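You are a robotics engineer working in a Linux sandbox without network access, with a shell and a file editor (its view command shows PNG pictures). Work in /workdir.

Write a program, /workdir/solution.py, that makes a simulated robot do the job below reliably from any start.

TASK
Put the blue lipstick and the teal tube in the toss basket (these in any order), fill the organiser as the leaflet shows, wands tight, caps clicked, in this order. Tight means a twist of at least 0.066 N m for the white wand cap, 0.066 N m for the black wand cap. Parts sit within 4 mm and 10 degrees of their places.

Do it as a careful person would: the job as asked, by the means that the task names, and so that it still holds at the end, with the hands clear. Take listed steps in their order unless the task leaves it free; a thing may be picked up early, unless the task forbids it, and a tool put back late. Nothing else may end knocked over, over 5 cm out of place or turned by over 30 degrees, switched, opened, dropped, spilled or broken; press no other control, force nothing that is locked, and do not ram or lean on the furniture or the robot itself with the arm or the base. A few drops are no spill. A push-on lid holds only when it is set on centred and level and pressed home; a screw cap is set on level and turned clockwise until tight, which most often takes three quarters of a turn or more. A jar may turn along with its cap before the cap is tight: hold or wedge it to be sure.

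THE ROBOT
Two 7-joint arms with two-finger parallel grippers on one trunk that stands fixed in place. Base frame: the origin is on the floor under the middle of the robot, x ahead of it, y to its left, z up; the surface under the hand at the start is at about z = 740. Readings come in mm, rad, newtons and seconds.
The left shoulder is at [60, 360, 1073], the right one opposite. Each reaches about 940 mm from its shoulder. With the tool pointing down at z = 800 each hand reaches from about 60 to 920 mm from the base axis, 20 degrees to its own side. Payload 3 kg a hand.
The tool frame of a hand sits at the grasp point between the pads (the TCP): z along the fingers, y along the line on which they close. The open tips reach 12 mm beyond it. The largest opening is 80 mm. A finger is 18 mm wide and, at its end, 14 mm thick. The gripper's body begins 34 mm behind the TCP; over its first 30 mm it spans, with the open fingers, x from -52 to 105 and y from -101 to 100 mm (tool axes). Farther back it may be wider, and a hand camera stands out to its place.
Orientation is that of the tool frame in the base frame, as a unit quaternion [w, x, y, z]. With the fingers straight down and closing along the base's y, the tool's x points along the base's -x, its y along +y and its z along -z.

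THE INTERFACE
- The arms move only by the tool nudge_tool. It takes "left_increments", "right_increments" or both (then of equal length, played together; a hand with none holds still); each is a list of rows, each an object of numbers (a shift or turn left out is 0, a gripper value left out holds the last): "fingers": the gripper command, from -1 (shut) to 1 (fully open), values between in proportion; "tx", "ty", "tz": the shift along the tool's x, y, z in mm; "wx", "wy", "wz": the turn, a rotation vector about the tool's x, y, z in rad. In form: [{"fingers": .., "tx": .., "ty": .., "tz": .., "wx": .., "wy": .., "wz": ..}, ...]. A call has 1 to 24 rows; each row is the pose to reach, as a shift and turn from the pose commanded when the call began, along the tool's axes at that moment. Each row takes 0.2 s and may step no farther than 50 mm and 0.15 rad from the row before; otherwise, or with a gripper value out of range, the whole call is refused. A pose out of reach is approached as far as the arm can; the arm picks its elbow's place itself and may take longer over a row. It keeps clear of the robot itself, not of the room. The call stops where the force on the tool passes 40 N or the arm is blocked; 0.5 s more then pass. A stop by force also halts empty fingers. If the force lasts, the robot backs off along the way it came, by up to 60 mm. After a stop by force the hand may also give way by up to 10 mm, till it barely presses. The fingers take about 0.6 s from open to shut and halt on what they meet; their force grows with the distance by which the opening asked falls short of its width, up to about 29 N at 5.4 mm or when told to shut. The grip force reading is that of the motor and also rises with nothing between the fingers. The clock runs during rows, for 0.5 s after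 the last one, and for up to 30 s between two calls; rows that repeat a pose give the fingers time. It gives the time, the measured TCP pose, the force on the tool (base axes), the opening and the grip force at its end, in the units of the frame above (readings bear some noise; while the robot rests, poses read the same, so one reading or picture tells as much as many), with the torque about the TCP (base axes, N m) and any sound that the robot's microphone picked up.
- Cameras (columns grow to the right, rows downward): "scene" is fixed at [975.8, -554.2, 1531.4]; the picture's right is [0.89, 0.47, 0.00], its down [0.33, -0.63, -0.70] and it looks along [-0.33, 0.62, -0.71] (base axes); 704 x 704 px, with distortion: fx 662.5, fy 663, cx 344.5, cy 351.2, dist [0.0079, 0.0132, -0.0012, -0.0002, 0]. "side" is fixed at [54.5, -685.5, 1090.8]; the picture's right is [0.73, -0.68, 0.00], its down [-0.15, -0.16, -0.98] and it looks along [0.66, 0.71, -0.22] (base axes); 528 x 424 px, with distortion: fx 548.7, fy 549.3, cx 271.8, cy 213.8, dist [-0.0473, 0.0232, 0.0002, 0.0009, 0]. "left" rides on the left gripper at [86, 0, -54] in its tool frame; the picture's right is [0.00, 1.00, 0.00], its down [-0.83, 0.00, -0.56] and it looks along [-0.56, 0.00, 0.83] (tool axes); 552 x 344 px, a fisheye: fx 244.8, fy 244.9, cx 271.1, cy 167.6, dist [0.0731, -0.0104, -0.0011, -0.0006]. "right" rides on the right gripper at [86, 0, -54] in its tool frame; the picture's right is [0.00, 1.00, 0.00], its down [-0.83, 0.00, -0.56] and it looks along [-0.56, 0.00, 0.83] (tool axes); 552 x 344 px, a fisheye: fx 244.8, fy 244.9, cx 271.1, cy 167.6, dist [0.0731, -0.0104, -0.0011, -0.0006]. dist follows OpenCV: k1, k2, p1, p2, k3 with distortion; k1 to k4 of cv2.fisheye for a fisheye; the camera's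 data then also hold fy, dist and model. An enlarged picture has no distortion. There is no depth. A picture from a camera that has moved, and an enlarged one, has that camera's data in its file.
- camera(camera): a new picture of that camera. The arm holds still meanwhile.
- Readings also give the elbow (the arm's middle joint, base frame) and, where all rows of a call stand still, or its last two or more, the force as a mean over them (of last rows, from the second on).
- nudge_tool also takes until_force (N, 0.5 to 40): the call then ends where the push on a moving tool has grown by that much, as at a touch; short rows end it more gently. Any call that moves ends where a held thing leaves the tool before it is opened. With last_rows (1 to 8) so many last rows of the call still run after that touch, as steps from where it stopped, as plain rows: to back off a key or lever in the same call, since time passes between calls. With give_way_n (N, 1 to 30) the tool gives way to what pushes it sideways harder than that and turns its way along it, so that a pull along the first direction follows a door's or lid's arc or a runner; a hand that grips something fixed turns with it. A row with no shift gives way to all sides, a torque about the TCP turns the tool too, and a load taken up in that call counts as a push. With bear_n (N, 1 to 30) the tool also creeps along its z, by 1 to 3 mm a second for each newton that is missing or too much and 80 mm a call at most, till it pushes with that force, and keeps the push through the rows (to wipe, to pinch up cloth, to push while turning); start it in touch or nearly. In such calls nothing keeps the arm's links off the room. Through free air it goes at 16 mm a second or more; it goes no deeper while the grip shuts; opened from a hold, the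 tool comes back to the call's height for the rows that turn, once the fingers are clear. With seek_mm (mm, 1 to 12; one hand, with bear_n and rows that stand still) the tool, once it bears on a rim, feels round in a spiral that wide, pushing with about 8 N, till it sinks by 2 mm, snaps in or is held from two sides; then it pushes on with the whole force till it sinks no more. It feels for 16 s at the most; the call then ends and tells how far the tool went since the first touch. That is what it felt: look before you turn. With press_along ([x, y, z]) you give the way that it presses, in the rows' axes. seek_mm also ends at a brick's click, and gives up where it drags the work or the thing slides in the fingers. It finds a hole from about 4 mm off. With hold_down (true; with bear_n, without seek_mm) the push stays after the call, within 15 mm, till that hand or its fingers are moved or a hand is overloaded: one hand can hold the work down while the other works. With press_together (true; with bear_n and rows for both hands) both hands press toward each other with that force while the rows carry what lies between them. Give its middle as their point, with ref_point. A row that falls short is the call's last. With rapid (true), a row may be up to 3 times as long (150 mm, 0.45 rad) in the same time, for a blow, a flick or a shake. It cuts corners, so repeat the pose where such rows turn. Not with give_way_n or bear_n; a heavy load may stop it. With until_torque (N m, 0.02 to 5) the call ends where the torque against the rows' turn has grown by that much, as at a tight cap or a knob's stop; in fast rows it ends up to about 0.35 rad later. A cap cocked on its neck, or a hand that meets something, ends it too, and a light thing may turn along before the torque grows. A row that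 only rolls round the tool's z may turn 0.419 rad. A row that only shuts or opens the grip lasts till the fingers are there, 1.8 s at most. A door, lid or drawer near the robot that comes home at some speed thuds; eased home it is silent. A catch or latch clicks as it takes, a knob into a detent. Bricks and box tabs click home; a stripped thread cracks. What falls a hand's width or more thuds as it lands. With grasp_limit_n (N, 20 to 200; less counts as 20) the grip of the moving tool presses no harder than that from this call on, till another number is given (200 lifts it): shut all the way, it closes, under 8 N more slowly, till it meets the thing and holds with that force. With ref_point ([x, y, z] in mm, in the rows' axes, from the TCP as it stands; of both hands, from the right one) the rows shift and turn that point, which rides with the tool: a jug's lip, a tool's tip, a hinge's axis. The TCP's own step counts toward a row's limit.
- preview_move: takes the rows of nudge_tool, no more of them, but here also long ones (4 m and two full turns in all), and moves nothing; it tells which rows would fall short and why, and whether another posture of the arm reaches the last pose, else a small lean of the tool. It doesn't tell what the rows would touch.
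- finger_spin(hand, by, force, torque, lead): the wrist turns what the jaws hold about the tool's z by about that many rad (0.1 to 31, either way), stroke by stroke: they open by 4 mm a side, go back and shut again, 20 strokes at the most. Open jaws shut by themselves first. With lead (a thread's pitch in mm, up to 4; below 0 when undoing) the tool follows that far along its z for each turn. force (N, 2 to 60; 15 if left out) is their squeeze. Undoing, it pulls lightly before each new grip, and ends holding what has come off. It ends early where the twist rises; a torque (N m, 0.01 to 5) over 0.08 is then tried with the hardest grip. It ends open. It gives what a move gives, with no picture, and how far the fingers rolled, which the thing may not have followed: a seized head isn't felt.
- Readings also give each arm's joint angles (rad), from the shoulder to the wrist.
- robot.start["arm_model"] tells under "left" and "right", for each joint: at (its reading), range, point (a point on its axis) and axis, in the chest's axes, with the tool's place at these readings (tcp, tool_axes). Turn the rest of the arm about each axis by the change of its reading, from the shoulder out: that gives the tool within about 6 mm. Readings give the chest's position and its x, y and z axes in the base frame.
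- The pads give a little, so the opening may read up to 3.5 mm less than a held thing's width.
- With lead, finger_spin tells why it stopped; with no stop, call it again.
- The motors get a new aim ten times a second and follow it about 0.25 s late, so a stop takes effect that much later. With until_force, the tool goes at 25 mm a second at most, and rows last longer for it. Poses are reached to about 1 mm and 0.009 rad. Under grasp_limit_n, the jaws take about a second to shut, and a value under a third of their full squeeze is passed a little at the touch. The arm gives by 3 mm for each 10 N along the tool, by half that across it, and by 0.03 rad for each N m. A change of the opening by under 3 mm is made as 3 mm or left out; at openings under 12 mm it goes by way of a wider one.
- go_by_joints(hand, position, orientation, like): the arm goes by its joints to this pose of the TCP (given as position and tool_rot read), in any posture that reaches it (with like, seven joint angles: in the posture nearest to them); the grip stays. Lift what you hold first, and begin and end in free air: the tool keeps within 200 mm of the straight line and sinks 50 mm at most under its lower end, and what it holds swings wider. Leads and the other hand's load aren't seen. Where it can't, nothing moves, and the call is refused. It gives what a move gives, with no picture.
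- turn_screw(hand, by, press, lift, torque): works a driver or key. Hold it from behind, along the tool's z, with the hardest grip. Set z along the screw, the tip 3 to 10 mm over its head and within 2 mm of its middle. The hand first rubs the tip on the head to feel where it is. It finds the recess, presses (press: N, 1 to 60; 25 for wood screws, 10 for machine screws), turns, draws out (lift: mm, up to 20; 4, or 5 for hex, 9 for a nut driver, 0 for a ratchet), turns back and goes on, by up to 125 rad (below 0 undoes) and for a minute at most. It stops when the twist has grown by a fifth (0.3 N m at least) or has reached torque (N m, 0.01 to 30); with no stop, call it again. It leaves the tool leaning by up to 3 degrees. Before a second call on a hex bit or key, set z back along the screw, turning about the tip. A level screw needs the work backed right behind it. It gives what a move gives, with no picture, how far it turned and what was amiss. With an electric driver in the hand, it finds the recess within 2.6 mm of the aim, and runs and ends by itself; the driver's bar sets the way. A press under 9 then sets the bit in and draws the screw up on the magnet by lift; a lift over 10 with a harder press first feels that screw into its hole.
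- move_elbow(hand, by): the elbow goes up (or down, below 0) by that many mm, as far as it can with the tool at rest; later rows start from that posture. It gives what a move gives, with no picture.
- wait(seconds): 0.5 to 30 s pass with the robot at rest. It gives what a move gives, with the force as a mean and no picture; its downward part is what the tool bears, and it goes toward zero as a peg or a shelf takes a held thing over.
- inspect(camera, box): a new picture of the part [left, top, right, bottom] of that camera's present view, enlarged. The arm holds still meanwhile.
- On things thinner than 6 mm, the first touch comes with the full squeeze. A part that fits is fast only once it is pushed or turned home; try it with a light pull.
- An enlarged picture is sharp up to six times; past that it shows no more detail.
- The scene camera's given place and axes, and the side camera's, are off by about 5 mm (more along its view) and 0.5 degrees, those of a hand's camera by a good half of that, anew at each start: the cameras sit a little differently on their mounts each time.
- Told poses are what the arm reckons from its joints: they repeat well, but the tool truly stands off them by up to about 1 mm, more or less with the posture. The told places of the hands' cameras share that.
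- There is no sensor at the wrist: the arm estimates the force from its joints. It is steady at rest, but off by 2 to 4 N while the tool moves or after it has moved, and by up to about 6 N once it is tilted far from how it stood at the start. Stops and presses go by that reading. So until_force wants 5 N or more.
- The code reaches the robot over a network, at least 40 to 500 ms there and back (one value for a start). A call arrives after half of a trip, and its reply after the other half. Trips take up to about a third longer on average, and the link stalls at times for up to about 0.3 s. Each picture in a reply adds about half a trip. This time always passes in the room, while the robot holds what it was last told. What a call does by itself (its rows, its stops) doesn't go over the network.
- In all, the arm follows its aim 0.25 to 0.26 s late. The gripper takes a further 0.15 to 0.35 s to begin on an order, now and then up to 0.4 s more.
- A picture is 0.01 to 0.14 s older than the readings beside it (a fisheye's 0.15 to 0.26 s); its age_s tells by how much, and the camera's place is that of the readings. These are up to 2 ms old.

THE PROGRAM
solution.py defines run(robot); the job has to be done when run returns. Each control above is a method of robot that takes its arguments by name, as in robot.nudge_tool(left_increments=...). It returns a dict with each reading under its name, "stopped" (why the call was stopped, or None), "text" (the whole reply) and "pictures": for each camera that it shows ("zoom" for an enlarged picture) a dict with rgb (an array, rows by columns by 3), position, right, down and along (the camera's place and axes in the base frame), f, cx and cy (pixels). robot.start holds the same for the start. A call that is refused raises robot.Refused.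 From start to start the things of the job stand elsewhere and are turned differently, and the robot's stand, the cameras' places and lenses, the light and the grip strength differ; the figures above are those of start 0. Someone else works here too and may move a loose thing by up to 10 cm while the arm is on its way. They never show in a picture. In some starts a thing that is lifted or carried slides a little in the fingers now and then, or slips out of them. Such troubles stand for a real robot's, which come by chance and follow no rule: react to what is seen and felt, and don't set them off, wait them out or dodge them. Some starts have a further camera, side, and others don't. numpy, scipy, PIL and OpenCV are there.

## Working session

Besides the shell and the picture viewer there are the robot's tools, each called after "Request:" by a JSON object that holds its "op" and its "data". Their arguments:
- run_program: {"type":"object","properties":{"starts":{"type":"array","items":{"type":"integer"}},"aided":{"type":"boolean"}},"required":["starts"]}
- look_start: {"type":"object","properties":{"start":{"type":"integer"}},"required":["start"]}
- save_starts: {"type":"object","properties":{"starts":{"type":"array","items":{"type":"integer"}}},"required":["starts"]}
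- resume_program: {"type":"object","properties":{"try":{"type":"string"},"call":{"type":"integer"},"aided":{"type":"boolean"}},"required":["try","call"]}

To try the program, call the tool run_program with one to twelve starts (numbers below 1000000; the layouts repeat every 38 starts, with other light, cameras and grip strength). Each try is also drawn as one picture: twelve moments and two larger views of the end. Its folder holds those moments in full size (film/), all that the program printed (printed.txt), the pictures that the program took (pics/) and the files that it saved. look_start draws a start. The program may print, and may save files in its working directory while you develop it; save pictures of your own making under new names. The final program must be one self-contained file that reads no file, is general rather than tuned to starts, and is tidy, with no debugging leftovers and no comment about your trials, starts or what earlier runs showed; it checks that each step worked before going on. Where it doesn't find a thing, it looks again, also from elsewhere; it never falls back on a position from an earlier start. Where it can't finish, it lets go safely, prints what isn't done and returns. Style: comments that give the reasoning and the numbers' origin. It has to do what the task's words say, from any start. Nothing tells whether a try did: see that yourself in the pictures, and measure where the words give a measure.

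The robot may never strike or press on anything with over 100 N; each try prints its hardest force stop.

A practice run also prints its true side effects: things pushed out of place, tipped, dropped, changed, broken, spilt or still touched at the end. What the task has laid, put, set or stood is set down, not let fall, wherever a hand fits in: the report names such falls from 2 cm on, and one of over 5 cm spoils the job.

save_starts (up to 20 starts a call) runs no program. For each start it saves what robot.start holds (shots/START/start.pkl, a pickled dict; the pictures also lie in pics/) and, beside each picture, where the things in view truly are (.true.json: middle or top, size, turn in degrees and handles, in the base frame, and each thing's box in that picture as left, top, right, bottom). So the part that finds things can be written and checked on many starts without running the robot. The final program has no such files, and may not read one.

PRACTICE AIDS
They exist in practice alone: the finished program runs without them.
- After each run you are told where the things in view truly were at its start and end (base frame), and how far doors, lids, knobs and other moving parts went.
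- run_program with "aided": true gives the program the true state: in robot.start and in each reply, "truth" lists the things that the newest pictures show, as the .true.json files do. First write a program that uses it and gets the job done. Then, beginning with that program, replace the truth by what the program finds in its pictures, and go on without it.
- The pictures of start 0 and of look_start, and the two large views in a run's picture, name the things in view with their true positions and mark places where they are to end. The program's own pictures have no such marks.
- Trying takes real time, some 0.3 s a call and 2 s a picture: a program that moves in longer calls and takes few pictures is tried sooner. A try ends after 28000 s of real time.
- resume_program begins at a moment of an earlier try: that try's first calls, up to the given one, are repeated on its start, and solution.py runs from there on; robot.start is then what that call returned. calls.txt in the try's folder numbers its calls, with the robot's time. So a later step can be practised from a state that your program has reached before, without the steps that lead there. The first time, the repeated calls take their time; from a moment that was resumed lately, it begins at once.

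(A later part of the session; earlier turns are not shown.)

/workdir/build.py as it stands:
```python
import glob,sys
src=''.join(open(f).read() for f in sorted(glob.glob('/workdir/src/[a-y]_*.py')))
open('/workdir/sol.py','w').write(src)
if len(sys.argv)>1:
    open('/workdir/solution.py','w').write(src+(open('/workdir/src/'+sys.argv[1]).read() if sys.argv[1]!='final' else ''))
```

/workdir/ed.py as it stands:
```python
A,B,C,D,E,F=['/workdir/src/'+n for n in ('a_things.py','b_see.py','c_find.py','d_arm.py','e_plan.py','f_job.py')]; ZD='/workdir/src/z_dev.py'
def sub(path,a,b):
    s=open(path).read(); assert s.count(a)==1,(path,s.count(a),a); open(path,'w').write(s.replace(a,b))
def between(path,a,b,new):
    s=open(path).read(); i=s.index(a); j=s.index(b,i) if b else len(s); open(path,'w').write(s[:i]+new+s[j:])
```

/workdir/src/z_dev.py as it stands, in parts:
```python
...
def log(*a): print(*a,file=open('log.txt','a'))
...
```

```bash
cd /workdir; cat src/e_plan.py
```

```text
# ----------------------------------------------------------------------------- planning
# Where a thing is to go: the name of what takes it (None for the table), the place of its
# foot, its yaw (None if any will do), the height of its foot as it enters, and whether it lies.
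Goal = namedtuple('Goal', 'base foot yaw entry lying', defaults=[False])
Plan = namedtuple('Plan', 'cost arm pose')
NO_PLAN = Plan(math.inf, None, None)
TILTS = (0, 10, -10, 20, -20, 25, -25, 30, -30, 35, -35, 40, -40, 47, -47)
EYE = np.array([86, 0, -54])  # the hand camera in tool axes
RELEASE = 5                   # the fingers open this much wider than the thing to let it go
REGRIP = 8                    # and this much to come down on a wand between its neighbours
SEAT = 15.7                   # a wand's tip over its bottle's foot, when set on but not screwed
SCREW_GRIP = 84               # high on the cap, so that only the fingers' slim ends pass its neighbours


def cheapest(plans):
    return min((NO_PLAN, *plans), key=lambda plan: plan.cost)


def opening(body, pose):
    """The gap that clears by 5 mm a side what of the thing passes between the fingers."""
    local = (body.skin - pose.position) @ turn(Z, pose.yaw)
    return 2 * abs(local[abs(local[:, 0]) < 16, 1]).max() + 10


def clearances(pose, boxes, points):
    """The distance of each box (tool axes) from the points and from the table."""
    low = np.minimum(boxes[:, 0] * pose.axes[2], boxes[:, 1] * pose.axes[2]).sum(1) + pose.position[2]
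    points = points[points[:, 2] > low.min() - 30]
    local = (points - pose.position) @ pose.axes
    local = local[((local > boxes[:, 0].min(0) - 30) & (local < boxes[:, 1].max(0) + 30)).all(1), None]
    out = np.maximum(boxes[:, 0] - local, local - boxes[:, 1])
    distance = np.sqrt((np.maximum(out, 0) ** 2).sum(2)) + np.minimum(out.max(2), 0)
    return np.minimum(distance.min(0, initial=30), low - TABLE)


class Room:
    """What is known of the table, and the choice of poses and ways on it."""

    def __init__(self, arms):
        self.arms = arms
        self.things = {}  # name: body, for all that is not in a hand
        self.bases = {}   # name: the name of what it stands in or on
        self.leaflet = None
        self.sheet = self.clutter = self.clear = np.zeros((0, 3))

    def update(self, body):
        """Notes a thing's new place; what stands in or on it goes along."""
        old, self.things[body.name] = self.things.get(body.name), body
        for name in self.contents(body.name):
            self.update(self.things[name].moved(body.foot - old.foot, turn(Z, body.yaw - old.yaw), old.foot))

    def contents(self, name):
        return [part for part, base in self.bases.items() if base == name]

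    def forget(self, name):
        self.things.pop(name, None)
        self.bases.pop(name, None)

    def others(self, *names):
        return [body for body in self.things.values() if body.name not in names]

    def obstacles(self, *names):
        return np.vstack([self.sheet] + [body.skin for body in self.others(*names)])

    def goal(self, name, base):
        body = self.things[base]
        top = body.foot[2] + body.height
        if base == 'basket':
            return Goal(base, body.point((48 * TOSS.index(name) - 24, 0, 2)), None, top)
        if base == 'stand':
            return Goal(base, body.point(WAND_HOLES[name]), body.yaw, top)
        if base == 'organiser':
            return Goal(base, body.point((*CELLS[name], CELL_FLOOR)), body.yaw if KINDS[name].period else None, top)
        if name in WANDS:  # square to the row, so that the jaws later open between the rows
            return Goal(base, body.point(SEAT * Z), self.things['organiser'].yaw, top)
        case, sleeve, _ = body.kind.parts
        return Goal(base, body.point(case.z1 * Z), None, body.foot[2] + sleeve.z1)

    def cost(self, arm, pose, gap, points, watched):
        """Infinite if the pose is out of reach or the hand would touch something; else it grows
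        as clearance and reach run short, or if the camera's sight of `watched` is blocked.
        The hand comes straight down, so only its lowest pose needs to be checked."""
        if not (arm.reaches(pose) and arm.reaches(pose.shifted(110 * Z))):
            return math.inf
        boxes = hand_boxes(gap)
        room = clearances(pose, boxes, points)
        fingers, rest = room[:6].min(), room[6:].min()
        if fingers < 0.5 or rest < 2.5:
            return math.inf
        sight = pose.position + pose.axes @ EYE + 35 * Z - watched
        along = np.clip((points - watched) @ sight / (sight @ sight), 0.1, 1)
        blocked = np.linalg.norm(points - watched - along[:, None] * sight, axis=1).min(initial=6) < 6
        clutter = clearances(pose, boxes, self.clutter).min()  # its hull is too big, so it only counts against
        return (2 * math.exp(-fingers / 3) + 3 * math.exp(-rest / 6) + 2 * math.exp(-max(clutter, -10) / 10)
                + 1.5 * math.exp((arm.stretch(pose) - arm.STRETCH) / 20) + 0.5 * blocked
                + abs(pose.tilt) / 100 + (arm.twist(pose) / 180) ** 4)

    def nearby(self, point, *names):
        points = self.obstacles(*names)
        return points[np.linalg.norm((points - point)[:, :2], axis=1) < 260]

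    def best_pick(self, arm, body, held, limit):
        """A thing with flats is best taken on them, and a lying one straight across. Up to `limit`
        degrees askew it turns as the jaws shut. The tube is round enough to be taken from any side."""
        points, plans = self.nearby(body.foot, body.name), []
        grip = -held.foot @ held.axes[:, 2] * Z
        for t in np.arange(-360, 361, 11.25):
            pose = holding(held, body.foot, body.yaw + t, body.lying)
            if body.lying:
                skew = abs(wrap(bearing(pose.axes @ held.axes[:, 2]) - body.yaw))
                pose = pose.shifted(body.point(grip) - pose.position - pose.axes @ held.point(grip))
            else:
                skew = min(abs(wrap(t, body.kind.period)), limit if body.kind.period == 180 else 90) if body.kind.period else 0
            if skew <= limit:
                cost = self.cost(arm, pose, opening(body, pose), points, body.point(0.6 * body.height * Z))
                plans.append(Plan(cost + min(skew / 15, (skew / 15) ** 2) * 1.5, arm, pose))
        return cheapest(plans)

    def best_place(self, arm, held, goal):
        points, watched = self.nearby(goal.foot, held.name), np.r_[goal.foot[:2], goal.entry + 12]
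        yaws = range(-270, 270, 10) if goal.yaw is None else goal.yaw + np.arange(-360, 361, 90)
        poses = [holding(held, goal.foot, yaw, goal.lying) for yaw in yaws]
        if goal.lying:
            poses = [pose for pose in poses if abs(wrap(bearing(pose.axes @ held.axes[:, 2]) - goal.yaw)) < 45]
        return cheapest(Plan(self.cost(arm, pose, held.kind.width + RELEASE, points, watched), arm, pose) for pose in poses)

    @staticmethod
    def ways_to_hold(body, goal):
        """As (cost, the thing in tool axes). A lying thing is righted by swinging the hand from one
        side of the vertical to the other; `ahead` keeps the fingertips off the table then."""
        if goal.lying:
            for share, side, tilt in itertools.product((0.5, 0.25, 0.75), (1, -1), TILTS[:-2]):
                part = max(body.kind.parts, key=lambda part: (part.z1 - part.z0) * part.foot[0])
                ahead = 4.5 + abs(tilt) / 10
                yield abs(share - 0.5), in_hand(body.name, part.z0 + share * (part.z1 - part.z0), 90 * side + tilt, ahead * side)
            return
        for rank, grip in enumerate(body.kind.grips):
            if body.lying:
                yield from ((0.3 * rank ** 2, in_hand(body.name, grip, tilt, 8)) for tilt in (43, 40, 50))
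            else:
                for ahead, tilt in itertools.product((0, 7), TILTS):
                    if tilt >= -20 or goal.base in (None, 'basket'):  # else it hides its own foot and the hole
                        yield 0.3 * rank ** 2 + ahead / 7, in_hand(body.name, grip, tilt, ahead * tilt / 45)

    def best_grip(self, body, goal):
        """The pick that costs least together with the placing it leads to."""
        best = NO_PLAN
        for (cost, held), arm in itertools.product(sorted(self.ways_to_hold(body, goal), key=lambda w: w[0]), self.arms):
            if cost < best.cost:
                cost += self.best_place(arm, held, goal).cost
            if cost < best.cost:
                pick = self.best_pick(arm, body, held, 46 if goal.lying else 1 if body.lying else 25)
                best = cheapest([best, pick._replace(cost=pick.cost + cost)])
        return best

    def route(self, name):
        """The next leg for a thing, as (goal, grip). It goes by way of a resting place where one
        grip doesn't suit both ends, or one arm doesn't reach both. A thing that lies where it
        can't be righted is first laid elsewhere, with its head towards the robot."""
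        body, goal = self.things[name], self.goal(name, BASES[name])
        direct = self.best_grip(body, goal)
        legs = [(direct.cost, goal, direct)]
        if direct.cost > 3:
            rest = self.resting_place(name)
            first = self.best_grip(body, rest)
            second = self.best_grip(resting(name, rest.foot, rest.yaw or 0), goal)
            legs.append((first.cost + second.cost + 1, rest, first))
        if body.lying and min(leg[0] for leg in legs) > 7:
            spot = self.free_spot(name)
            turned = Goal(None, spot.foot + (20, 0, GIRTH), 180, TABLE, lying=True)
            first = self.best_grip(body, turned)
            legs.append((first.cost + 6, turned, first))
        cost, goal, plan = min(legs, key=lambda leg: leg[0])
        if cost == math.inf:
            raise Trouble(f'no hand has the room and the reach for the {name}')
        return goal, plan

    def best_stroke(self, cap, last):
        """Where to begin a clockwise sweep about a wand's axis, and its angle: half a turn if the
        hand is clear and in reach all the way, else a quarter. 20 degrees are kept to turn back.
        The jaws are open only at its ends, and the arm that came `last` is preferred."""
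        points, best = self.nearby(cap.foot, cap.name, WANDS[cap.name]), (NO_PLAN, 0)
        for sweep, tilt, arm, yaw in itertools.product((180, 90), (0, 10, 20, 30, 40), self.arms,
                                                       cap.yaw + np.arange(-360, 361, 90)):
            held, cost = in_hand(cap.name, SCREW_GRIP, tilt), 0
            for t in range(-20, sweep + 1, 10):
                if cost < best[0].cost:
                    pose = holding(held, cap.foot, yaw - t)
                    gap = cap.kind.width + {0: REGRIP, sweep: RELEASE}.get(t, 0)
                    cost = max(cost, self.cost(arm, pose, gap, points, pose.position + 50 * Z) + 180 / sweep + (arm is not last) / 2)
            if cost < best[0].cost:
                best = Plan(cost, arm, holding(held, cap.foot, yaw)), sweep
        return best

    def lookouts(self, body):
        """Poses, above everything, from which a hand camera sees the thing from close: the best
        first, and each from another side."""
        watched, points = body.middle, self.nearby(body.foot, body.name)
        arms = sorted(self.arms, key=lambda arm: np.linalg.norm(arm.shoulder - body.foot))
        poses = [Pose(watched, yaw, tilt) for yaw in range(-180, 181, 30) for tilt in (0, 20, 35)]
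        poses = [pose.shifted(pose.axes[:, 2] * (TABLE + 150 - watched[2]) / pose.axes[2, 2]) for pose in poses]
        plans = [Plan(self.cost(arm, pose, 40, points, watched) + arms.index(arm), arm, pose) for arm in arms for pose in poses]
        while (best := cheapest(plans)).arm:
            yield best
            plans = [plan for plan in plans if abs(wrap(plan.pose.yaw - best.pose.yaw)) > 50]

    def free_spot(self, name):
        """A goal on the open table, within easy reach of both arms."""
        points = np.vstack([self.obstacles(name)[::4], self.clutter])
        spots = self.clear[::3]
        room = cKDTree(points[:, :2]).query(spots[:, :2])[0]
        reach = np.max([np.linalg.norm((spots - arm.shoulder)[:, :2], axis=1) for arm in self.arms], 0)
        if not len(spots) or room.max() < 45:
            raise Trouble('there is no free spot on the table')
        return Goal(None, spots[np.argmax(np.minimum(room, 120) - 0.3 * reach)], None, TABLE)

    def resting_place(self, name):
        return self.goal(name, 'stand') if name in WANDS else self.free_spot(name)

    def way(self, arm, goal):
        """Poses up, across and down: as low as passes everything by 20 mm, and drawn back towards
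        the shoulder if there is no room to turn the hand where it is."""
        boxes, start = hand_boxes(arm.gap), arm.pose
        if arm.held:
            boxes = np.vstack([boxes, [[arm.held.skin.min(0), arm.held.skin.max(0)]]])
        points, lowest = self.obstacles(), max(start.position[2], goal.position[2])
        if start.at_height(0).apart(goal.at_height(0)) < 10:
            return start.towards(goal.at_height(lowest)) + goal.at_height(lowest).towards(goal)  # a mere correction
        best = -math.inf, None
        for back, rise in sorted(itertools.product((0, 60, 140), range(0, 200, 25)), key=sum):
            ends = [pose.at_height(lowest + rise) for pose in (start, goal)]
            drawn = [pose.shifted(back * unit((arm.shoulder - pose.position) * (1, 1, 0))) for pose in ends]
            corners = [ends[0], *drawn, ends[1]] if back else ends
            across = [pose for a, b in zip(corners, corners[1:]) for pose in a.towards(b, 20, 10)]
            room = min(20, 3 * (arm.STRETCH + 14 - max(map(arm.stretch, across))))
            for pose in across:
                if room > best[0]:
                    room = min(room, clearances(pose, boxes, points).min(),
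                               max(8, clearances(pose, boxes, self.clutter).min()))
            if room > best[0]:
                best = room, [start, *corners, goal]
            if room >= 20:
                break
        if best[0] < 3:
            raise Trouble('there is no clear way for the hand')
        # The arm cuts corners, so each is held for one more row.
        return [pose for a, b in zip(best[1], best[1][1:]) for pose in a.towards(b) + [b]]
```

```bash
cd /workdir; cat src/f_job.py
```

```text
# ----------------------------------------------------------------------------- the job
ORDER = (*TOSS, *list(CELLS)[:4], *WANDS, *list(CELLS)[4:], *CAPS)
# Where the hands look from, as (x, y, yaw) at 260 over the table. Between them they see every
# part of the table from several sides, and past the hand's own fingers.
SURVEY = {'left': ((470, 130, 0), (700, 130, 0), (750, 330, -90), (750, 330, 90), (700, 440, 0), (470, 440, 0)),
          'right': ((470, -270, 0), (700, -270, 0), (750, -150, -90), (750, -150, 90), (700, -30, 0), (470, -30, 0))}
TOUCH = 6    # N: the lightest touch that stands out of the force reading's noise
HIGH = 125   # a foot this far over the table passes over the filled organiser (111)
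PITCH = 2.4  # of the wands' thread
# Where a thing catches on a rim it is tried beside that place: along the camera's sight first,
# since a picture tells that direction least well.
PROBES = ((0, 0), (0.8, 0), (-0.8, 0), (0, 0.8), (0, -0.8), (1.7, 0), (-1.7, 0), (2.6, 0), (-2.6, 0))


class Job:
    def __init__(self, robot):
        self.failures = Trouble, robot.Refused
        self.arms = [Arm(robot, hand) for hand in HANDS]
        self.active = self.arms[0]
        self.room = Room(self.arms)
        self.things = self.room.things
        self.surveys = 0
        self.turned = dict.fromkeys(WANDS, 0.0)
        self.fastened = set()  # the wands that are tight and the caps that have clicked
        self.done = []

    # ------------------------------------------------------------------------- moving
    def park(self, arm):
        if arm.pose.apart(arm.home) > 20:
            arm.follow(self.room.way(arm, arm.home))

    def travel(self, arm, pose):
        """One arm works at a time, while the other waits at its home. An arm that has wound up is
        unwound first; with a load, only when it is about to run into its limits (2.86 rad)."""
        for other in self.arms:
            if other is not arm:
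                self.park(other)
        self.active = arm
        if arm.winding() > (2.3 if arm.held else 1.3) and arm.pose.apart(pose) > 100:
            self.park(arm)
            arm.unwind()
        arm.follow(self.room.way(arm, pose))

    # ------------------------------------------------------------------------- finding
    def survey(self):
        """Pictures of the whole table, for each arm. Each survey is taken from other places."""
        shift = np.array(((0, 0), (-50, 55), (-25, -55))[self.surveys % 3])
        self.surveys += 1
        views = []
        for arm in self.arms:
            arm.set_gap(80)
            taken = []
            for *place, yaw in SURVEY[arm.hand]:
                self.travel(arm, Pose(np.r_[place + shift, TABLE + 260], yaw, 0))
                taken.append(arm.look())
            arm.white = np.median([view.picture['rgb'][60:220:4, 100:450:4] for view in taken], (0, 1, 2))  # mostly table
            views.append([View(view.picture, view.tool, arm.white, arm.mount) for view in taken])
        return views

    def calibrate(self, arm, organiser):
        """Two low pictures at opposite yaws, and two high ones from either side."""
        line = (organiser.foot - arm.shoulder) * (1, 1, 0)
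        over = organiser.foot - unit(line) * max(10, np.linalg.norm(line) - 730)
        views = []
        for yaw, aside, height in ((-70, 0, 200), (0, -70, 260), (0, 70, 260), (70, 0, 200)):
            self.travel(arm, Pose(over + aside * np.cross(Z, unit(line)) + height * Z, bearing(line) + yaw, 0))
            views.append(arm.zoom(organiser.skin, 8))
        arm.mount, organiser = calibrate(views, organiser)
        return facing_front(views, organiser)

    def find_everything(self):
        surveys = self.survey()
        views, room = sum(surveys, []), self.room
        _, organiser = find_big(views, 'organiser', 'marble', 1)[0]
        for arm, taken in reversed(list(zip(self.arms, surveys))):
            organiser = self.calibrate(arm, organiser)
            for view in taken:
                view.remount(arm.mount)
        room.update(organiser)
        baskets = [fit_resting(nearest(views, body.foot), body, [], 9, yaw_known=True)
                   for _, body in find_big(views, 'basket', 'grey', 3)]
        room.update(max(baskets, key=lambda fit: fit.quality).body)
        room.update(find_stand(views, organiser.foot).body)
        for name in WANDS:
            self.things[name], room.bases[name] = wand_in(self.things['stand'], name), 'stand'
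        room.leaflet = find_leaflet(views)
        room.sheet = leaflet_points(*room.leaflet)
        self.find_loose(views)

    def find_loose(self, views):
        """Finds anew all that is on the bare table: standing, or else lying."""
        room = self.room
        names = [name for name in ORDER if name not in room.bases]
        for name in names:
            room.forget(name)
        places = open_places(views, room.others(), room.leaflet)
        for name, (score, body) in find_standing(views, [name for name in names if name not in WANDS], places).items():
            fit = fit_resting(nearest(views, body.foot), body, room.others(), 4)
            if score > 0.15:
                room.update(fit.body)
        for name in names:
            if name not in self.things:
                places = open_places(views, room.others(), room.leaflet)
                fits = [fit_resting(nearest(views, body.middle), body, room.others(), 5)
                        for score, body in find_lying(views, name, places)[:4] if score > 0.1]
                if fits:
                    room.update(max(fits, key=lambda fit: fit.quality * looks_like(views, fit.body)).body)
        room.clutter, room.clear = find_clutter(views, room.others(), room.leaflet)

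    def examine(self, view, name, reach, yaw_known=True):
        """Fits a resting thing in a close picture, and notes its place."""
        old, load = self.things[name], [arm.load() for arm in self.arms if arm.held]
        fit = fit_resting([view], old, self.room.others(name) + load, reach, yaw_known)
        if fit.quality < 0.35 or np.linalg.norm(fit.body.middle - old.middle) > 1.5 * reach + 1:
            raise Trouble(f'the {name} is not seen where it was')
        self.room.update(fit.body)
        return fit.body

    def locate(self, name, reach, yaw_known):
        """Goes to look at the thing, from a second side if the first doesn't show it."""
        for _, arm, pose in itertools.islice(self.room.lookouts(self.things[name]), 2):
            self.travel(arm, pose)
            with contextlib.suppress(Trouble):
                return self.examine(arm.zoom(self.things[name].skin, 30), name, reach, yaw_known)
        raise Trouble(f'the {name} is not seen where it was')

    def examine_load(self, arm, view):
        load = arm.load()
        fit = fit_held(view, load, self.room.others(), arm.pose.position)
        if fit.quality < 0.25:
            raise Trouble(f'the {load.name} is not seen in the hand')
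        arm.hold(fit.body)

    # ------------------------------------------------------------------------- taking
    def approach(self, arm, name, pose, gap):
        """Hovers over a planned grip, and returns it as corrected by a last close look."""
        body = self.things[name]
        arm.set_gap(gap)
        self.travel(arm, pose.at_height(body.skin[:, 2].max() + 25))
        seen = self.examine(arm.zoom(body.skin, 15), name, 4)
        spin = wrap(seen.yaw - body.yaw)
        return Pose(seen.foot + turn(Z, spin) @ (pose.position - body.foot), pose.yaw + spin, pose.tilt)

    def grip(self, arm, name, pose):
        """Comes straight down on the thing by touch, and shuts the jaws on it."""
        body, soft = self.things[name], name == 'teal tube'
        arm.go(pose.at_height(arm.pose.position[2] - 2))
        arm.go(pose, step=5, until_force=TOUCH + 2)
        arm.set_gap(0, grasp_limit_n=20 if soft else 200)
        arm.settle()
        # The pads give a little, and the tube is as wide as it was taken.
        if abs(arm.gap - body.kind.width) > (16 if soft else 5 if body.lying else 2.5) or arm.gap < 3:
            raise Trouble(f'the jaws shut to {arm.gap:.0f} mm on the {name}')
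        arm.grasp(body)
        self.room.forget(name)

    def take(self, name):
        """Picks the thing up, and returns the arm and the goal that its grip was chosen for."""
        if name not in self.things:
            raise Trouble(f'the {name} was not found')
        body = self.locate(name, 8, yaw_known=False)
        goal, (_, arm, pose) = self.room.route(name)
        self.grip(arm, name, self.approach(arm, name, pose, opening(body, pose)))
        arm.rise_to(arm.pose.position[2] + (55 if name in WANDS else 20))  # gently off the table, or out of the stand
        return arm, goal

    # ------------------------------------------------------------------------- putting
    def over(self, arm, goal, height):
        """Brings the held thing over the goal as it is to rest, with its foot at that height."""
        pose = self.room.best_place(arm, arm.held, goal).pose
        if not pose:
            raise Trouble(f'the hand has no room to put the {arm.held.name}')
        # High up, a tilted hand keeps back along its fingers, so that its camera sees the goal.
        back = pose.axes[:, 2] / pose.axes[2, 2] if pose.tilt > 0 and height >= TABLE + HIGH else Z
        self.travel(arm, pose.shifted((height - goal.foot[2]) * back))

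    def aim(self, arm, goal, height, reach):
        """Looks at the held thing and at what takes it in one picture, and returns the goal anew."""
        self.over(arm, goal, height)
        framed = self.things[goal.base].skin if goal.base else goal.foot
        view = arm.zoom(np.vstack([arm.load().skin, framed]), 10 + 2 * reach)
        self.examine_load(arm, view)
        if not goal.base:
            return goal
        self.examine(view, goal.base, reach)
        return self.room.goal(arm.held.name, goal.base)

    def lower(self, arm, goal, offset):
        """Steers the held thing's foot down the goal's line, in short steps while it enters, and
        stops at a touch. Returns how far above the goal that was. Each step takes out half of
        the sideways error, as the arm's own scatter makes up the other half."""
        target, free = goal.foot + turn(Z, arm.pose.yaw) @ (*offset, 0), arm.force
        for step in range(20):
            left = target - arm.load().foot
            above = arm.load().foot[2] - goal.entry
            if goal.base in (None, 'basket') or above < -5:
                arm.slide((left[2] - 8) * Z, 3, until_force=TOUCH)
                break
            reply = arm.slide(np.r_[left[:2] * (0.5 if step else 1), -max(2.5, above / 3)], 1.5, until_force=TOUCH)
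            if reply['stopped'] or arm.force - free > TOUCH:  # a short call can end before its stop acts
                break
        return arm.load().foot[2] - goal.foot[2]

    def put(self, arm, goal):
        name, base = arm.held.name, self.things.get(goal.base)
        hover = 9 + (base.foot[2] + base.height if base else goal.foot[2] + 12)
        if base:
            goal = self.aim(arm, goal, TABLE + HIGH, 8)
        if goal.base != 'basket':
            goal = self.aim(arm, goal, hover, 3)
        self.over(arm, goal, hover)
        arm.clicked = False
        for offset in PROBES:
            above = self.lower(arm, goal, offset)
            if above < (8 if base else 30):  # every rim is 20 or more above its floor
                break
            arm.rise_to(arm.pose.position[2] + 6)
        else:
            raise Trouble(f'the {name} stays {above:.0f} mm above its place')
        if name in CAPS and base:
            self.click(arm)
        self.turned[name] = 0.0
        self.release(arm, goal)

    def click(self, arm):
        """Presses a cap home. Its catch takes under 24 N; 40 N would stop the arm."""
        for force in (20, 28):
            if not arm.clicked:
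                arm.slide(-14 * Z, 1.5, until_force=force)
        if not arm.clicked:
            raise Trouble(f'the {arm.held.name} did not click')
        self.fastened.add(arm.held.name)

    def release(self, arm, goal):
        """Lets go, draws the fingers straight up, and checks in a picture that the thing stays."""
        load, arm.held = arm.load(), None
        body = self.things[load.name] = resting(load.name, (*load.foot[:2], goal.foot[2]), load.yaw, goal.lying)
        if goal.base:
            self.room.bases[load.name] = goal.base
        arm.set_gap(arm.gap + 1 + RELEASE)
        arm.rise_to(body.skin[:, 2].max() + 28)
        if goal.base == 'basket':
            return self.check(load.name)
        try:
            self.examine(arm.zoom(body.skin, 15), load.name, 3)
        except Trouble:
            self.check(load.name)

    def check(self, name):
        """Makes sure that the thing is where it is believed to be, and forgets it if not."""
        try:
            if self.room.bases.get(name) != 'basket':
                return self.locate(name, 3, yaw_known=True)
            basket = self.things['basket']
            for _, arm, pose in itertools.islice(self.room.lookouts(basket), 3):
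                self.travel(arm, pose)
                if area_in_basket(arm.zoom(basket.skin), name, basket) > 60:  # a tenth of the smaller thing's side
                    return
            raise Trouble(f'the {name} is not seen in the basket')
        except Trouble:
            self.room.forget(name)
            raise

    # ------------------------------------------------------------------------- fastening
    def stroke(self, arm, sweep):
        """Turns the held cap clockwise by up to `sweep`, and tells whether it came tight. The twist
        read is off by 0.1 N m, so 0.2 twice over is asked for; the organiser stays put up to 0.5.
        The bottle has 18 degrees of play in its cell, and is turned back square afterwards."""
        start, foot, rest, signs = arm.pose, arm.load().foot, arm.moment, 0

        def roll(by, **options):
            angles = start.yaw - arm.pose.yaw + np.linspace(0, by, 7)
            poses = [holding(arm.held, foot - PITCH * angle / 360 * Z, start.yaw - angle) for angle in angles]
            return arm.relative(poses[0], poses[1:], **options)

        arm.slide(-0.7 * Z, 1)  # a light push, so that the thread takes
        for _ in range(40):
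            left = sweep - start.yaw + arm.pose.yaw
            if signs == 2 or (left < 2 and not signs):
                break
            reply = roll(4 if signs else min(18, left), until_torque=0.2)
            signs = signs + 1 if reply['stopped'] or arm.moment - rest > 0.25 else 0
        if signs:
            roll(-18)
        return signs == 2

    def tighten(self, name):
        """The thread takes a turn and a half. A stop long before that is tried with a new grip."""
        stops = 0
        while self.turned[name] < 1100:
            (_, arm, pose), sweep = self.room.best_stroke(self.things[name], self.active)
            if not arm:
                raise Trouble(f'no hand has the room to turn the {name}')
            self.grip(arm, name, self.approach(arm, name, pose, KINDS[name].width + REGRIP))
            yaw = arm.pose.yaw
            stops = stops + 1 if self.stroke(arm, sweep) else 0
            self.turned[name] += yaw - arm.pose.yaw
            seat = self.room.goal(name, WANDS[name])
            self.release(arm, seat._replace(foot=seat.foot - PITCH * min(self.turned[name] / 360, 1.5) * Z))
            if stops > (self.turned[name] < 450):
                return self.fastened.add(name)
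        raise Trouble(f'the {name} turns without coming tight')

    def press(self, name):
        """For a cap that came to sit on its lipstick without a click."""
        cap = self.things[name]
        _, arm, pose = self.room.best_grip(cap, self.room.goal(name, CAPS[name]))
        if not arm:
            raise Trouble(f'no hand has the room to press the {name}')
        self.grip(arm, name, self.approach(arm, name, pose, cap.kind.width + REGRIP))
        arm.clicked = False
        self.click(arm)
        self.release(arm, self.room.goal(name, CAPS[name]))

    # ------------------------------------------------------------------------- the whole
    def bring(self, name):
        for _ in range(4):
            if self.room.bases.get(name) == BASES[name]:
                break
            self.put(*self.take(name))
        else:
            raise Trouble(f'the {name} does not get to its place')
        if name in WANDS and name not in self.fastened:
            self.tighten(name)
        if name in CAPS and name not in self.fastened:
            self.press(name)

    def clear_hand(self):
        """Sets down what is held, and leaves the hand open above everything."""
        arm = self.active
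        with contextlib.suppress(Trouble):  # it may turn out here that the hand is empty
            arm.settle()
        if not arm.held:
            arm.set_gap(max(arm.gap + RELEASE, 24))
        arm.rise_to(TABLE + 200)
        if arm.held:
            self.put(arm, self.room.resting_place(arm.held.name))

    def recover(self, name):
        """After a mishap: a thing that is gone may have fallen into its place; else all is sought anew."""
        place = self.room.goal(name, BASES[name])
        near = np.linalg.norm((self.active.pose.position - place.foot)[:2]) < 90
        self.clear_hand()
        if name not in self.things and near:
            self.things[name], self.room.bases[name] = resting(name, place.foot, place.yaw or 0), place.base
            with contextlib.suppress(Trouble):
                return self.check(name)
        self.find_loose(sum(self.survey(), []))

    def work(self):
        self.find_everything()
        for name in ORDER:
            for attempt in range(5):
                try:
                    if attempt:
                        self.recover(name)
                    self.bring(name)
                    break
                except self.failures as trouble:
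                    print(f'{trouble}; looking again')
            else:
                raise Trouble(f'the {name} does not get to its place')
            self.done.append(name)
        for arm in self.arms:
            self.park(arm)


def run(robot):
    Job(robot).work()
```

```bash
cd /workdir; cat src/z_dev.py mock.py lg.py kp.py
```

```text
# ============================================================ development tail (not in the final program)
import pickle,time,traceback,os
np.set_printoptions(precision=1,suppress=True,linewidth=200)
def log(*a): print(*a,file=open('log.txt','a'))
TN={'gold cap':'gold lipstick cap','black cap':'black lipstick cap','red cap':'red lipstick cap','gold lipstick':'gold satin lipstick','black lipstick':'black satin lipstick','red lipstick':'red satin lipstick','green lipstick':'green satin lipstick','organiser':'marble organiser','basket':'toss basket'}
class Spy:
    def __init__(s,r): s.r=r; s.start=r.start; s.Refused=r.Refused; s.n=0; s.T={t['name']:t for t in r.start.get('truth',[])}; s.clock=0; s.hook=None; s.inh=None
    def __getattr__(s,k):
        def call(**a):
            if s.hook: s.hook()
            r=getattr(s.r,k)(**a); s.n+=1; s.clock=r.get('clock',s.clock)
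            ex=[l for l in r['text'].split('\n') if l.startswith(('heard','stopped')) or 'short' in l]
            if k=='nudge_tool':
                h='left' if 'left_increments' in a else 'right'; rows=a[h+'_increments']; o={x:y for x,y in a.items() if 'incr' not in x}
                log('      #%d %s %d rows'%(s.n,h[0],len(rows)),o or '','f=%.2f'%rows[0]['fingers'] if 'fingers' in rows[0] else '',r[h+'_position'],'y%.0f'%(bearing(Rotation.from_quat(np.roll(r[h+'_tool_rot'],-1)).as_matrix()[:,1])-90),'F',r[h+'_ft_force'],'M',r[h+'_moment'][2],'gap',r[h+'_finger_gap'],'J %.1f %.1f %.1f %.1f e%d'%(*np.array(r[h+'_joint angles'])[[0,2,4,6]],r[h+'_elbow'][2]),[e[:70] for e in ex] or '')
            elif k=='go_by_joints': log('  unwind #%d'%s.n,a['hand'],r[a['hand']+'_joint angles'],ex)
            elif ex: log('      #%d'%s.n,k,ex)
            for t in r.get('truth',[]):
                o=s.T.get(t['name']); c=lambda t:np.array(t.get('centre') or t['top'])
                if o and (np.linalg.norm(c(o)-c(t))>3 or abs(o.get('tilt',0)-t.get('tilt',0))>3) and not any(a.held and TN.get(a.held.name,a.held.name)==t['name'] for a in s.job.arms):
                    log('   !! #%d moved'%s.n,t['name'],c(o),'->',c(t),'tilt',t.get('tilt'),'yaw',t['yaw'])
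                s.T[t['name']]=t
                for A in s.job.arms:
                    if A.held and TN.get(A.held.name,A.held.name)==t['name'] and A.hand+'_position' in r:
                        R=Rotation.from_quat(np.roll(r[A.hand+'_tool_rot'],-1)).as_matrix(); p=(c(t)-r[A.hand+'_position'])@R
                        if s.inh and s.inh[0]==t['name'] and np.linalg.norm(p-s.inh[1])>2:
                            log('   ~~ #%d slid'%s.n,t['name'],(p-s.inh[1])@A.held.axes,'tilt',t.get('tilt'),'expected %.0f'%np.degrees(np.arccos(np.clip((R@A.held.axes)[2,2],-1,1))),'foot z %.0f'%(r[A.hand+'_position']+R@A.held.foot)[2],'held %.0fs'%(s.clock-s.inh[2])); s.inh=t['name'],p,s.inh[2]
                        elif not s.inh or s.inh[0]!=t['name']: s.inh=t['name'],p,s.clock
            if not any(A.held for A in s.job.arms): s.inh=None
            return r
        return call
    def vs(s,b):
        t=s.T.get(TN.get(b.name,b.name))
        if not t: return ''
        c=np.array(t.get('centre') or t['top']); m=b.point(b.height/2*Z) if 'centre' in t else b.foot
        s.err=np.abs(m-c).max()
        return 'err %s dyaw %.0f ttilt %s'%(m-c,wrap(b.yaw-t['yaw'],b.kind.period or 1e-9),t.get('tilt'))
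_run=run
def run(robot):
    spy=Spy(robot); kept=[]
    def keep(tag,view,bodies,others):
        p=dict(view.picture); p['rgb']=cv2.imencode('.jpg',p['rgb'],[1,97])[1]
        kept.append(dict(tag=tag,n=spy.n,pic=p,tool=view.tool,white=view.white,eye=view.eye,axes=view.axes,bodies=[(b.name,b.foot,b.axes) for b in bodies],others=[(b.name,b.foot,b.axes) for b in others],T=dict(spy.T)))
    def wrap_(cls,name,before=None,after=None):
        f=getattr(cls,name); static=isinstance(cls.__dict__[name],staticmethod)
        def g(*a,**k):
            if before: before(*a,**k)
            r=f(*a,**k)
            if after: after(r,*a,**k)
            return r
        setattr(cls,name,staticmethod(g) if static else g)
    G=globals(); fe=G['fit_edges']; last=[]
    def fit_edges_(views,body,others,*a,**k):
        f=fe(views,body,others,*a,**k); last.append((body,f)); return f
    G['fit_edges']=fit_edges_
    def tried(name):
        f=getattr(Job,name)
        def g(job,*a,**k):
            last.clear(); view=[x for x in a if isinstance(x,View)][0]
            try: return f(job,*a,**k)
            finally:
                if name=='examine_load' and last:
                    log('    #%d'%spy.n,'slides',' '.join('%d'%(100*x.quality) for b,x in last)); l0=last[6]; A=job.active
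                    if A.held: last[:]=[(l0[0],Fit(A.load(),max(x.quality for b,x in last),[]))]
                for b,x in last: log('    #%d'%spy.n,name,b.name,'q %.2f'%x.quality,'shift',x.body.foot-b.foot,spy.vs(x.body),'like %.2f'%looks_like([view],x.body) if x.body.kind.bands else '')
                if last: keep(name,view,[last[0][0]]+[x.body for b,x in last],job.room.others())
        setattr(Job,name,g)
    tried('examine'); tried('examine_load')
    P=lambda p:'%s %s yaw %.0f tilt %.0f cost %.1f'%(p.arm.hand,p.pose.position,p.pose.yaw,p.pose.tilt,p.cost) if p.arm else 'none'
    wrap_(Job,'__init__',lambda j,r:setattr(spy,'job',j))
    wrap_(Job,'bring',lambda j,n:log('== #%d t=%.0f'%(spy.n,spy.clock),n))
    wrap_(Room,'route',after=lambda r,*a:log('  route to',r[0].base,P(r[1])))
    wrap_(Room,'best_stroke',after=lambda r,*a:log('  stroke',P(r[0]),r[1]))
    wrap_(Job,'lower',after=lambda r,j,arm,goal,off:log('  lower',off,'above %.1f'%r,'tip off',(arm.load().foot-goal.foot)[:2],'yaw %.0f tilt %.0f'%arm.pose[1:],spy.vs(arm.load())))
    wrap_(Job,'stroke',after=lambda r,j,arm,sw:log('  stroke done',r,'yaw %.0f'%arm.pose.yaw,'tip z %.1f'%arm.load().foot[2]))
    ab=G['area_in_basket']; G['area_in_basket']=lambda *a:(lambda r:(log('  basket area',a[1],r),r)[1])(ab(*a))
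    def saveviews(r,j):
        if j.surveys>1:
            for v in sum(r,[]): keep('survey%d'%j.surveys,v,[],j.room.others())
    wrap_(Job,'survey',after=saveviews)
    wrap_(Job,'calibrate',after=lambda r,j,arm,o:log('  mount',arm.hand,arm.mount,spy.vs(r)))
    wrap_(Job,'find_loose',after=lambda r,j,v:log('  found',j.room.leaflet[0],'missing',[n for n in ORDER if n not in j.things],[(n,b.lying,spy.vs(b)) for n,b in j.things.items() if spy.vs(b) and (b.lying or spy.err>4)]))
    wrap_(Trouble,'__init__',lambda t,m:log('  TROUBLE #%d'%spy.n,m)) if '__init__' in Trouble.__dict__ else setattr(Trouble,'__init__',lambda t,m:log('  TROUBLE #%d'%spy.n,m))
    t0=time.time()
    try: _run(spy)
    except Exception as e: log(traceback.format_exc()); print('EXC',repr(e)[:200])
    j=spy.job; print('done %d/15'%len(j.done),'calls',spy.n,'real %.0f cpu %.0f'%(time.time()-t0,time.process_time())); log('END done',len(j.done),spy.n,spy.clock)
    log('FINAL',[(n,t.get('centre'),t['yaw'],t.get('tilt')) for n,t in spy.T.items()])
    pickle.dump(kept,open('kept.pkl','wb'))
"""Dry run of the job logic: kinematic robot, true vision.  mock.py [-s slip-prob] [-m move-prob] [-v] starts"""
import sys,time,pickle,random,traceback,numpy as np
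import sol; from sol import *
from dev import truth,start
from off import tbodies
LL=pickle.load(open('/workdir/leaflets.pkl','rb'))
class Refused(Exception): pass
class V:
    def __init__(s,p,tool,*a): s.picture=p; s.tool=tool; s.rgb=p['rgb']; s.eye=tool[0]+tool[1]@EYE
    def remount(s,m): pass
    def project(s,p): return np.full(np.shape(p)[:-1]+(2,),100.)
    def shows(s,p): return True
class Fake:
    Refused=Refused
    def __init__(s,n,slip,move,rnd):
        s.start=start(n%38); s.rnd=rnd; s.slip=slip; s.move=move; B=s.B=tbodies(truth(n%38)); s.calls=0; s.events=[]
        B['stand']=Body('stand',B['white wand cap'].point((22.5,0,-12)),B['white wand cap'].axes); B['black wand cap']=wand_in(B['stand'],'black wand cap')
        s.leaflet=(LL[n%38][n%38 in(7,13,15,22,25,26,28)][0],np.eye(3)); s.sheet=leaflet_points(*s.leaflet); s.first=dict(B)
        s.P={h:np.array(s.start[h+'_position'],float) for h in HANDS}; s.R={h:np.diag([-1.,1,-1]) for h in HANDS}; s.gap={h:80. for h in HANDS}; s.held={}; s.turned={}; s.snapped=set(); s.tight=set()
        s.pic={'rgb':np.full((344,552,3),150,np.uint8)}
    def reply(s,stopped=None,text=''):
        s.calls+=1; r={'stopped':stopped,'text':text,'pictures':{'zoom':s.pic,'left':s.pic,'right':s.pic}}
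        for h in HANDS: r.update({h+'_position':s.P[h].copy(),h+'_tool_rot':np.roll(Rotation.from_matrix(s.R[h]).as_quat(),1),h+'_finger_gap':s.gap[h],h+'_joint angles':[0]*7,h+'_ft_force':[0,0,0],h+'_moment':[0,0,0]})
        return r
    def wait(s,**k): return s.reply()
    camera=inspect=wait
    def floor(s,b):
        if b.lying: return TABLE+GIRTH,None
        for n,o in s.B.items():
            if n==b.name: continue
            if b.name in WANDS and 'cream' in n and np.linalg.norm((o.foot-b.foot)[:2])<3: return o.foot[2]+SEAT-3.7*min(s.turned.get(b.name,0),540)/540,n
            if b.name in CAPS and 'lipstick' in n and np.linalg.norm((o.foot-b.foot)[:2])<3: return o.foot[2]+32,n
        for n,z in(('stand',12),('organiser',10),('basket',2)):
            if s.B[n].distance(np.r_[b.foot[:2],TABLE+5])<0: return TABLE+z,n
        return TABLE,None
    def spot(s,b,r):
        for _ in range(200):
            p=np.r_[b.foot[:2]+[s.rnd.uniform(-r,r),s.rnd.uniform(-r,r)],TABLE+GIRTH*b.lying]; c=resting(b.name,p,s.rnd.uniform(-180,180),b.lying)
            if p[0]>350 and not under_leaflet(s.leaflet,c.skin,0).any() and all(o.distance(c.skin).min()>1 for n,o in s.B.items() if n!=b.name): return c
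    def nudge_tool(s,left_increments=None,right_increments=None,until_force=None,until_torque=None,grasp_limit_n=None):
        h='left' if left_increments else 'right'; rows=left_increments or right_increments; P0,R0=s.P[h].copy(),s.R[h].copy(); text=''; assert 1<=len(rows)<=24
        arm=s.job.arms[HANDS.index(h)]
        for row in rows:
            P=P0+R0@[row.get(k,0) for k in('tx','ty','tz')]; R=R0@Rotation.from_rotvec([row.get(k,0) for k in('wx','wy','wz')]).as_matrix()
            assert np.linalg.norm(P-s.P[h])<=50 and Rotation.from_matrix(R.T@s.R[h]).magnitude()<=.15,'row too long'
            if 'fingers' in row:
                assert -1<=row['fingers']<=1; g=40*(row['fingers']+1)
                if h in s.held and g>s.gap[h]:
                    b=s.B[s.held.pop(h).name]; z,base=s.floor(b)
                    if b.foot[2]-z>3: s.events.append('DROP %s %.0f'%(b.name,b.foot[2]-z))
                    s.B[b.name]=resting(b.name,(*b.foot[:2],z),b.yaw,b.lying) if b.name!='stand' else b
                if g==0 and h not in s.held:
                    n=min(s.B,key=lambda n:s.B[n].distance(P+5*R[:,2])+5*(n in('basket','organiser','stand')))
                    if s.B[n].distance(P+5*R[:,2])<4:
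                        b=s.B[n]; s.held[h]=Body(n,(b.foot-P)@R,R.T@b.axes); g=b.kind.width-.6; s.grabbed=s.calls
                        s.lose=s.calls+s.rnd.randint(3,6) if s.rnd.random()<s.slip and s.floor(b)[1] in(None,'stand') else -1
                    else: s.events.append('MISS')
                if g or h not in s.held: s.gap[h]=g
            stop=None
            if h in s.held:
                H=s.held[h]; b=Body(H.name,P+R@H.foot,R@H.axes); z,base=s.floor(b); old=s.B[H.name]
                if H.name in WANDS and base and 'cream' in base and b.foot[2]<z+3:
                    s.turned[H.name]=s.turned.get(H.name,0)+wrap(old.yaw-b.yaw)
                    if s.turned[H.name]>558: s.tight.add(H.name); stop='torque' if until_torque else None
                elif b.foot[2]<z-1.5 and not until_force: s.events.append('RAM '+H.name)
                if b.foot[2]<z and until_force:
                    P=P+(z-b.foot[2])*Z; b=b.moved((z-b.foot[2])*Z); stop='touch'
                    if H.name in CAPS and base and until_force>15 and H.name not in s.snapped: text='heard: snap'; s.snapped.add(H.name)
                s.B[H.name]=b
                if H.name=='stand':
                    for w in WANDS:
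                        if old.distance(s.B[w].foot)<0: s.B[w]=wand_in(b,w)
                if s.calls==s.lose:
                    del s.held[h]; s.gap[h]=0; s.B[H.name]=s.spot(resting(H.name,b.foot,0,True),70) or s.spot(resting(H.name,b.foot,0,True),150); stop='the held thing left the tool'; s.events.append('slip '+H.name)
            s.P[h],s.R[h]=P,R
            pose=Pose(P,arm.pose.yaw+wrap(bearing(R[:,1])-90-arm.pose.yaw),math.degrees(math.atan2(-R[2,0],-R[2,2])))
            if arm.stretch(pose)>722 or abs(arm.twist(pose))>170: s.events.append('REACH %d %d'%(arm.stretch(pose),arm.twist(pose)))
            if P[2]<1010:
                me=s.held[h].name if h in s.held else None
                for n,o in s.B.items():
                    if n!=me and np.linalg.norm(o.foot-P)<300 and not(me=='stand' and n in WANDS):
                        if clearances(pose,hand_boxes(s.gap[h]),o.skin).min()<-.5: s.events.append('HIT '+n)
                        if me and n not in(s.floor(s.B[me])[1],'organiser' if me in WANDS or me in CAPS else '') and np.linalg.norm(o.foot-s.B[me].foot)<150 and o.distance(s.B[me].skin).min()<-.5 and not(n=='basket' and me in TOSS): s.events.append('LOADHIT '+n)
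                if clearances(pose,hand_boxes(s.gap[h]),s.sheet).min()<-3: s.events.append('HIT leaflet')
            if stop: return s.reply(stop,text)
        return s.reply(None,text)
def stub(F):
    G=sol.__dict__; B=F.B
    def fit(views,body,others,reach,yaw_known=False):
        t=B[body.name]
        if F.move and len(views)==1 and reach==8 and body.name in LOOSE and F.floor(t)[1] is None and body.name not in [b.name for b in F.held.values()] and F.rnd.random()<F.move: t=B[body.name]=F.spot(t,70) or t; F.events.append('moved '+t.name)
        if body.kind.period and not t.lying and not body.lying: t=resting(t.name,t.foot,body.yaw+wrap(t.yaw-body.yaw,body.kind.period))
        return Fit(t,.8,[]) if np.linalg.norm(t.middle-body.middle)<1.4*reach and t.lying==body.lying else Fit(body,.1,[])
    grid=table_grid(np.arange(370,900,10.),np.arange(-350,500,10.)).reshape(-1,3); grid=grid[~under_leaflet(F.leaflet,grid,40)]
    G.update(View=V,fit_resting=fit,fit_held=lambda v,load,o,p:Fit(load,.8,[]),find_big=lambda v,n,c,k:[(1,B[n])],calibrate=lambda v,o:(np.zeros(6),o),facing_front=lambda v,o:o,
        find_stand=lambda *a:Fit(B['stand'],.8,[]),fit_stand=lambda v,b,o,r:fit(v,b,o,r),find_leaflet=lambda v:F.leaflet,open_places=lambda *a:grid,looks_like=lambda v,b:.7*(np.linalg.norm(B[b.name].middle-b.middle)<4),
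        find_standing=lambda v,names,*a:{n:(.6,B[n]) for n in names if not B[n].lying and F.floor(B[n])[1] is None},find_lying=lambda v,n,*a:[(.6,B[n])]*B[n].lying,
        find_clutter=lambda *a:(np.zeros((0,3)),grid),area_in_basket=lambda v,n,b:300*(F.floor(B[n])[1]=='basket'))
def go(n,slip,move,verbose):
    F=Fake(n,slip,move,random.Random(n)); stub(F); t0=time.time(); legs=[]
    init=Job.__init__; route=Room.route
    def i2(j,r): init(j,r); F.job=j
    def r2(room,name,*a):
        g,p=route(room,name,*a)
        if p.cost>4 or verbose: legs.append('%s>%s %s%d:%.1f'%(name,'lie' if g.lying else g.base,p.arm.hand[0],p.pose.tilt,p.cost))
        return g,p
    Job.__init__=i2; Room.route=r2; out=[]; sol.print=lambda *a:out.append(' '.join(map(str,a)))
    try: sol.run(F)
    except Trouble as e: out.append('END '+str(e))
    except Exception: out.append(traceback.format_exc()[-700:])
    finally: Job.__init__=init; Room.route=route
    ok=[x for x in ORDER if F.floor(F.B[x])[1]==BASES[x] and (x not in WANDS or x in F.tight) and (x not in CAPS or x in F.snapped)]
    off={x:round(np.linalg.norm(F.B[x].foot-F.first[x].foot)) for x in('stand','organiser') if np.linalg.norm(F.B[x].foot-F.first[x].foot)>2}
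    print(n,'%d/15'%len(ok),F.calls,'calls %.0fs'%(time.time()-t0),off or '',list(dict.fromkeys(F.events))[:12],legs,[o for o in dict.fromkeys(out) if 'slipped' not in o and 'not seen where' not in o],flush=True)
if __name__=='__main__':
    a=sys.argv[1:]; opt=lambda k:float(a.pop(a.index(k)+1)) if k in a else 0
    slip,move=opt('-s'),opt('-m')
    for n in a:
        if n[0]!='-': go(int(n),slip,move,'-v' in a)
import sys,re
# lg.py run from to [all]
L=open('/workdir/runs/%s/log.txt'%sys.argv[1]).read().split('\n'); a,b=int(sys.argv[2]),int(sys.argv[3]); n=0
for l in L:
    m=re.search(r'#(\d+)',l)
    if m: n=int(m.group(1))
    if a<=n<=b and (len(sys.argv)>4 or not l.startswith('      #') or 'heard' in l) and not l.startswith(('FINAL','  File','    ~','    ^')):
        print(re.sub(r'\s+',' ',l.replace("{'until_force': ",'uf').replace('the force on the tool changed by as much','TOUCH').replace('stopped in ',''))[:190])
from sol import *
import pickle,sys,time,glob
from mont import mont
np.set_printoptions(precision=1,suppress=True,linewidth=200)
TN={'gold cap':'gold lipstick cap','black cap':'black lipstick cap','red cap':'red lipstick cap','gold lipstick':'gold satin lipstick','black lipstick':'black satin lipstick','red lipstick':'red satin lipstick','green lipstick':'green satin lipstick','organiser':'marble organiser','basket':'toss basket'}
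def kept(run): return pickle.load(open('/workdir/runs/%s/kept.pkl'%run,'rb'))
def kview(k):
    p=dict(k['pic']); p['rgb']=cv2.imdecode(p['rgb'],1); v=View(p,k['tool'],k['white'],np.zeros(6)); v.eye,v.axes=k['eye'],k['axes']; v.usable=v._usable(); return v
def tcentre(k,name):
    t=k['T'].get(TN.get(name,name)); return None if not t else np.array(t.get('centre') or t['top'])
def overlay(v,bodies,others=(),gain=1.3):
    im=cv2.convertScaleAbs(v.picture['rgb'][...,::-1].copy(),alpha=gain)
    for b,c in zip(bodies,((0,255,0),(0,0,255),(255,0,0),(0,255,255))):
        for p in v.project(visible_edges(v,b,[o for o in others if o.name!=b.name])[0]): cv2.circle(im,(int(p[0]),int(p[1])),1,c,-1)
    return im
```

```bash
cd /workdir; python - <<'EOF'
from ed import *
sub(ZD,"""    G['fit_edges']=fit_edges_
""","""    G['fit_edges']=fit_edges_
    fh=G['fit_held']
    def fit_held_(view,load,*a):
        f=fh(view,load,*a); last.append((load,f)); return f
    G['fit_held']=fit_held_
""")
between(ZD,"                if name=='examine_load' and last:","                for b,x in last: log(","")
EOF
python build.py z_dev.py; export OMP_NUM_THREADS=1; (python mock.py 1 3 > o1.txt &  python mock.py -s 0.2 2 4 > o2.txt; wait); cat o1.txt o2.txt
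```

```text
1 15/15 732 calls 42s  [] [] []
3 15/15 726 calls 48s  [] [] []
2 15/15 783 calls 49s  ['slip teal tube'] ['teal tube>basket r-47:4.4'] []
4 15/15 880 calls 58s  ['slip teal tube', 'slip brown lip cream'] ['teal tube>lie r10:6.9', 'teal tube>basket r-47:4.5', 'brown lip cream>lie r-10:6.1'] []
```

View /workdir/start0/pics/000_scene.png

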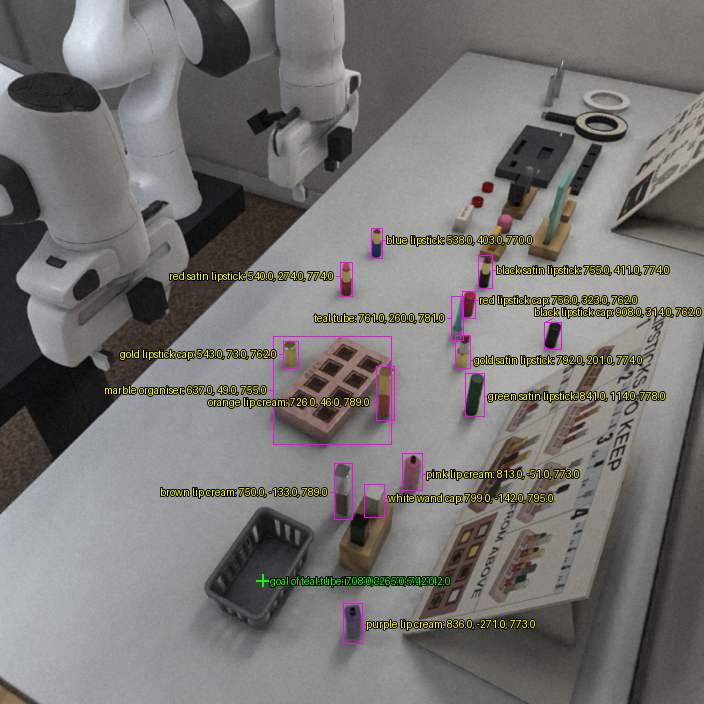

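```bash
cd /workdir; export OMP_NUM_THREADS=1; cp sol.py /tmp/sol_019.py; nohup nice -n 19 python mock.py $(seq 0 37) > o1.txt 2>&1 &
sleep 2
```

```text
(no output)
```

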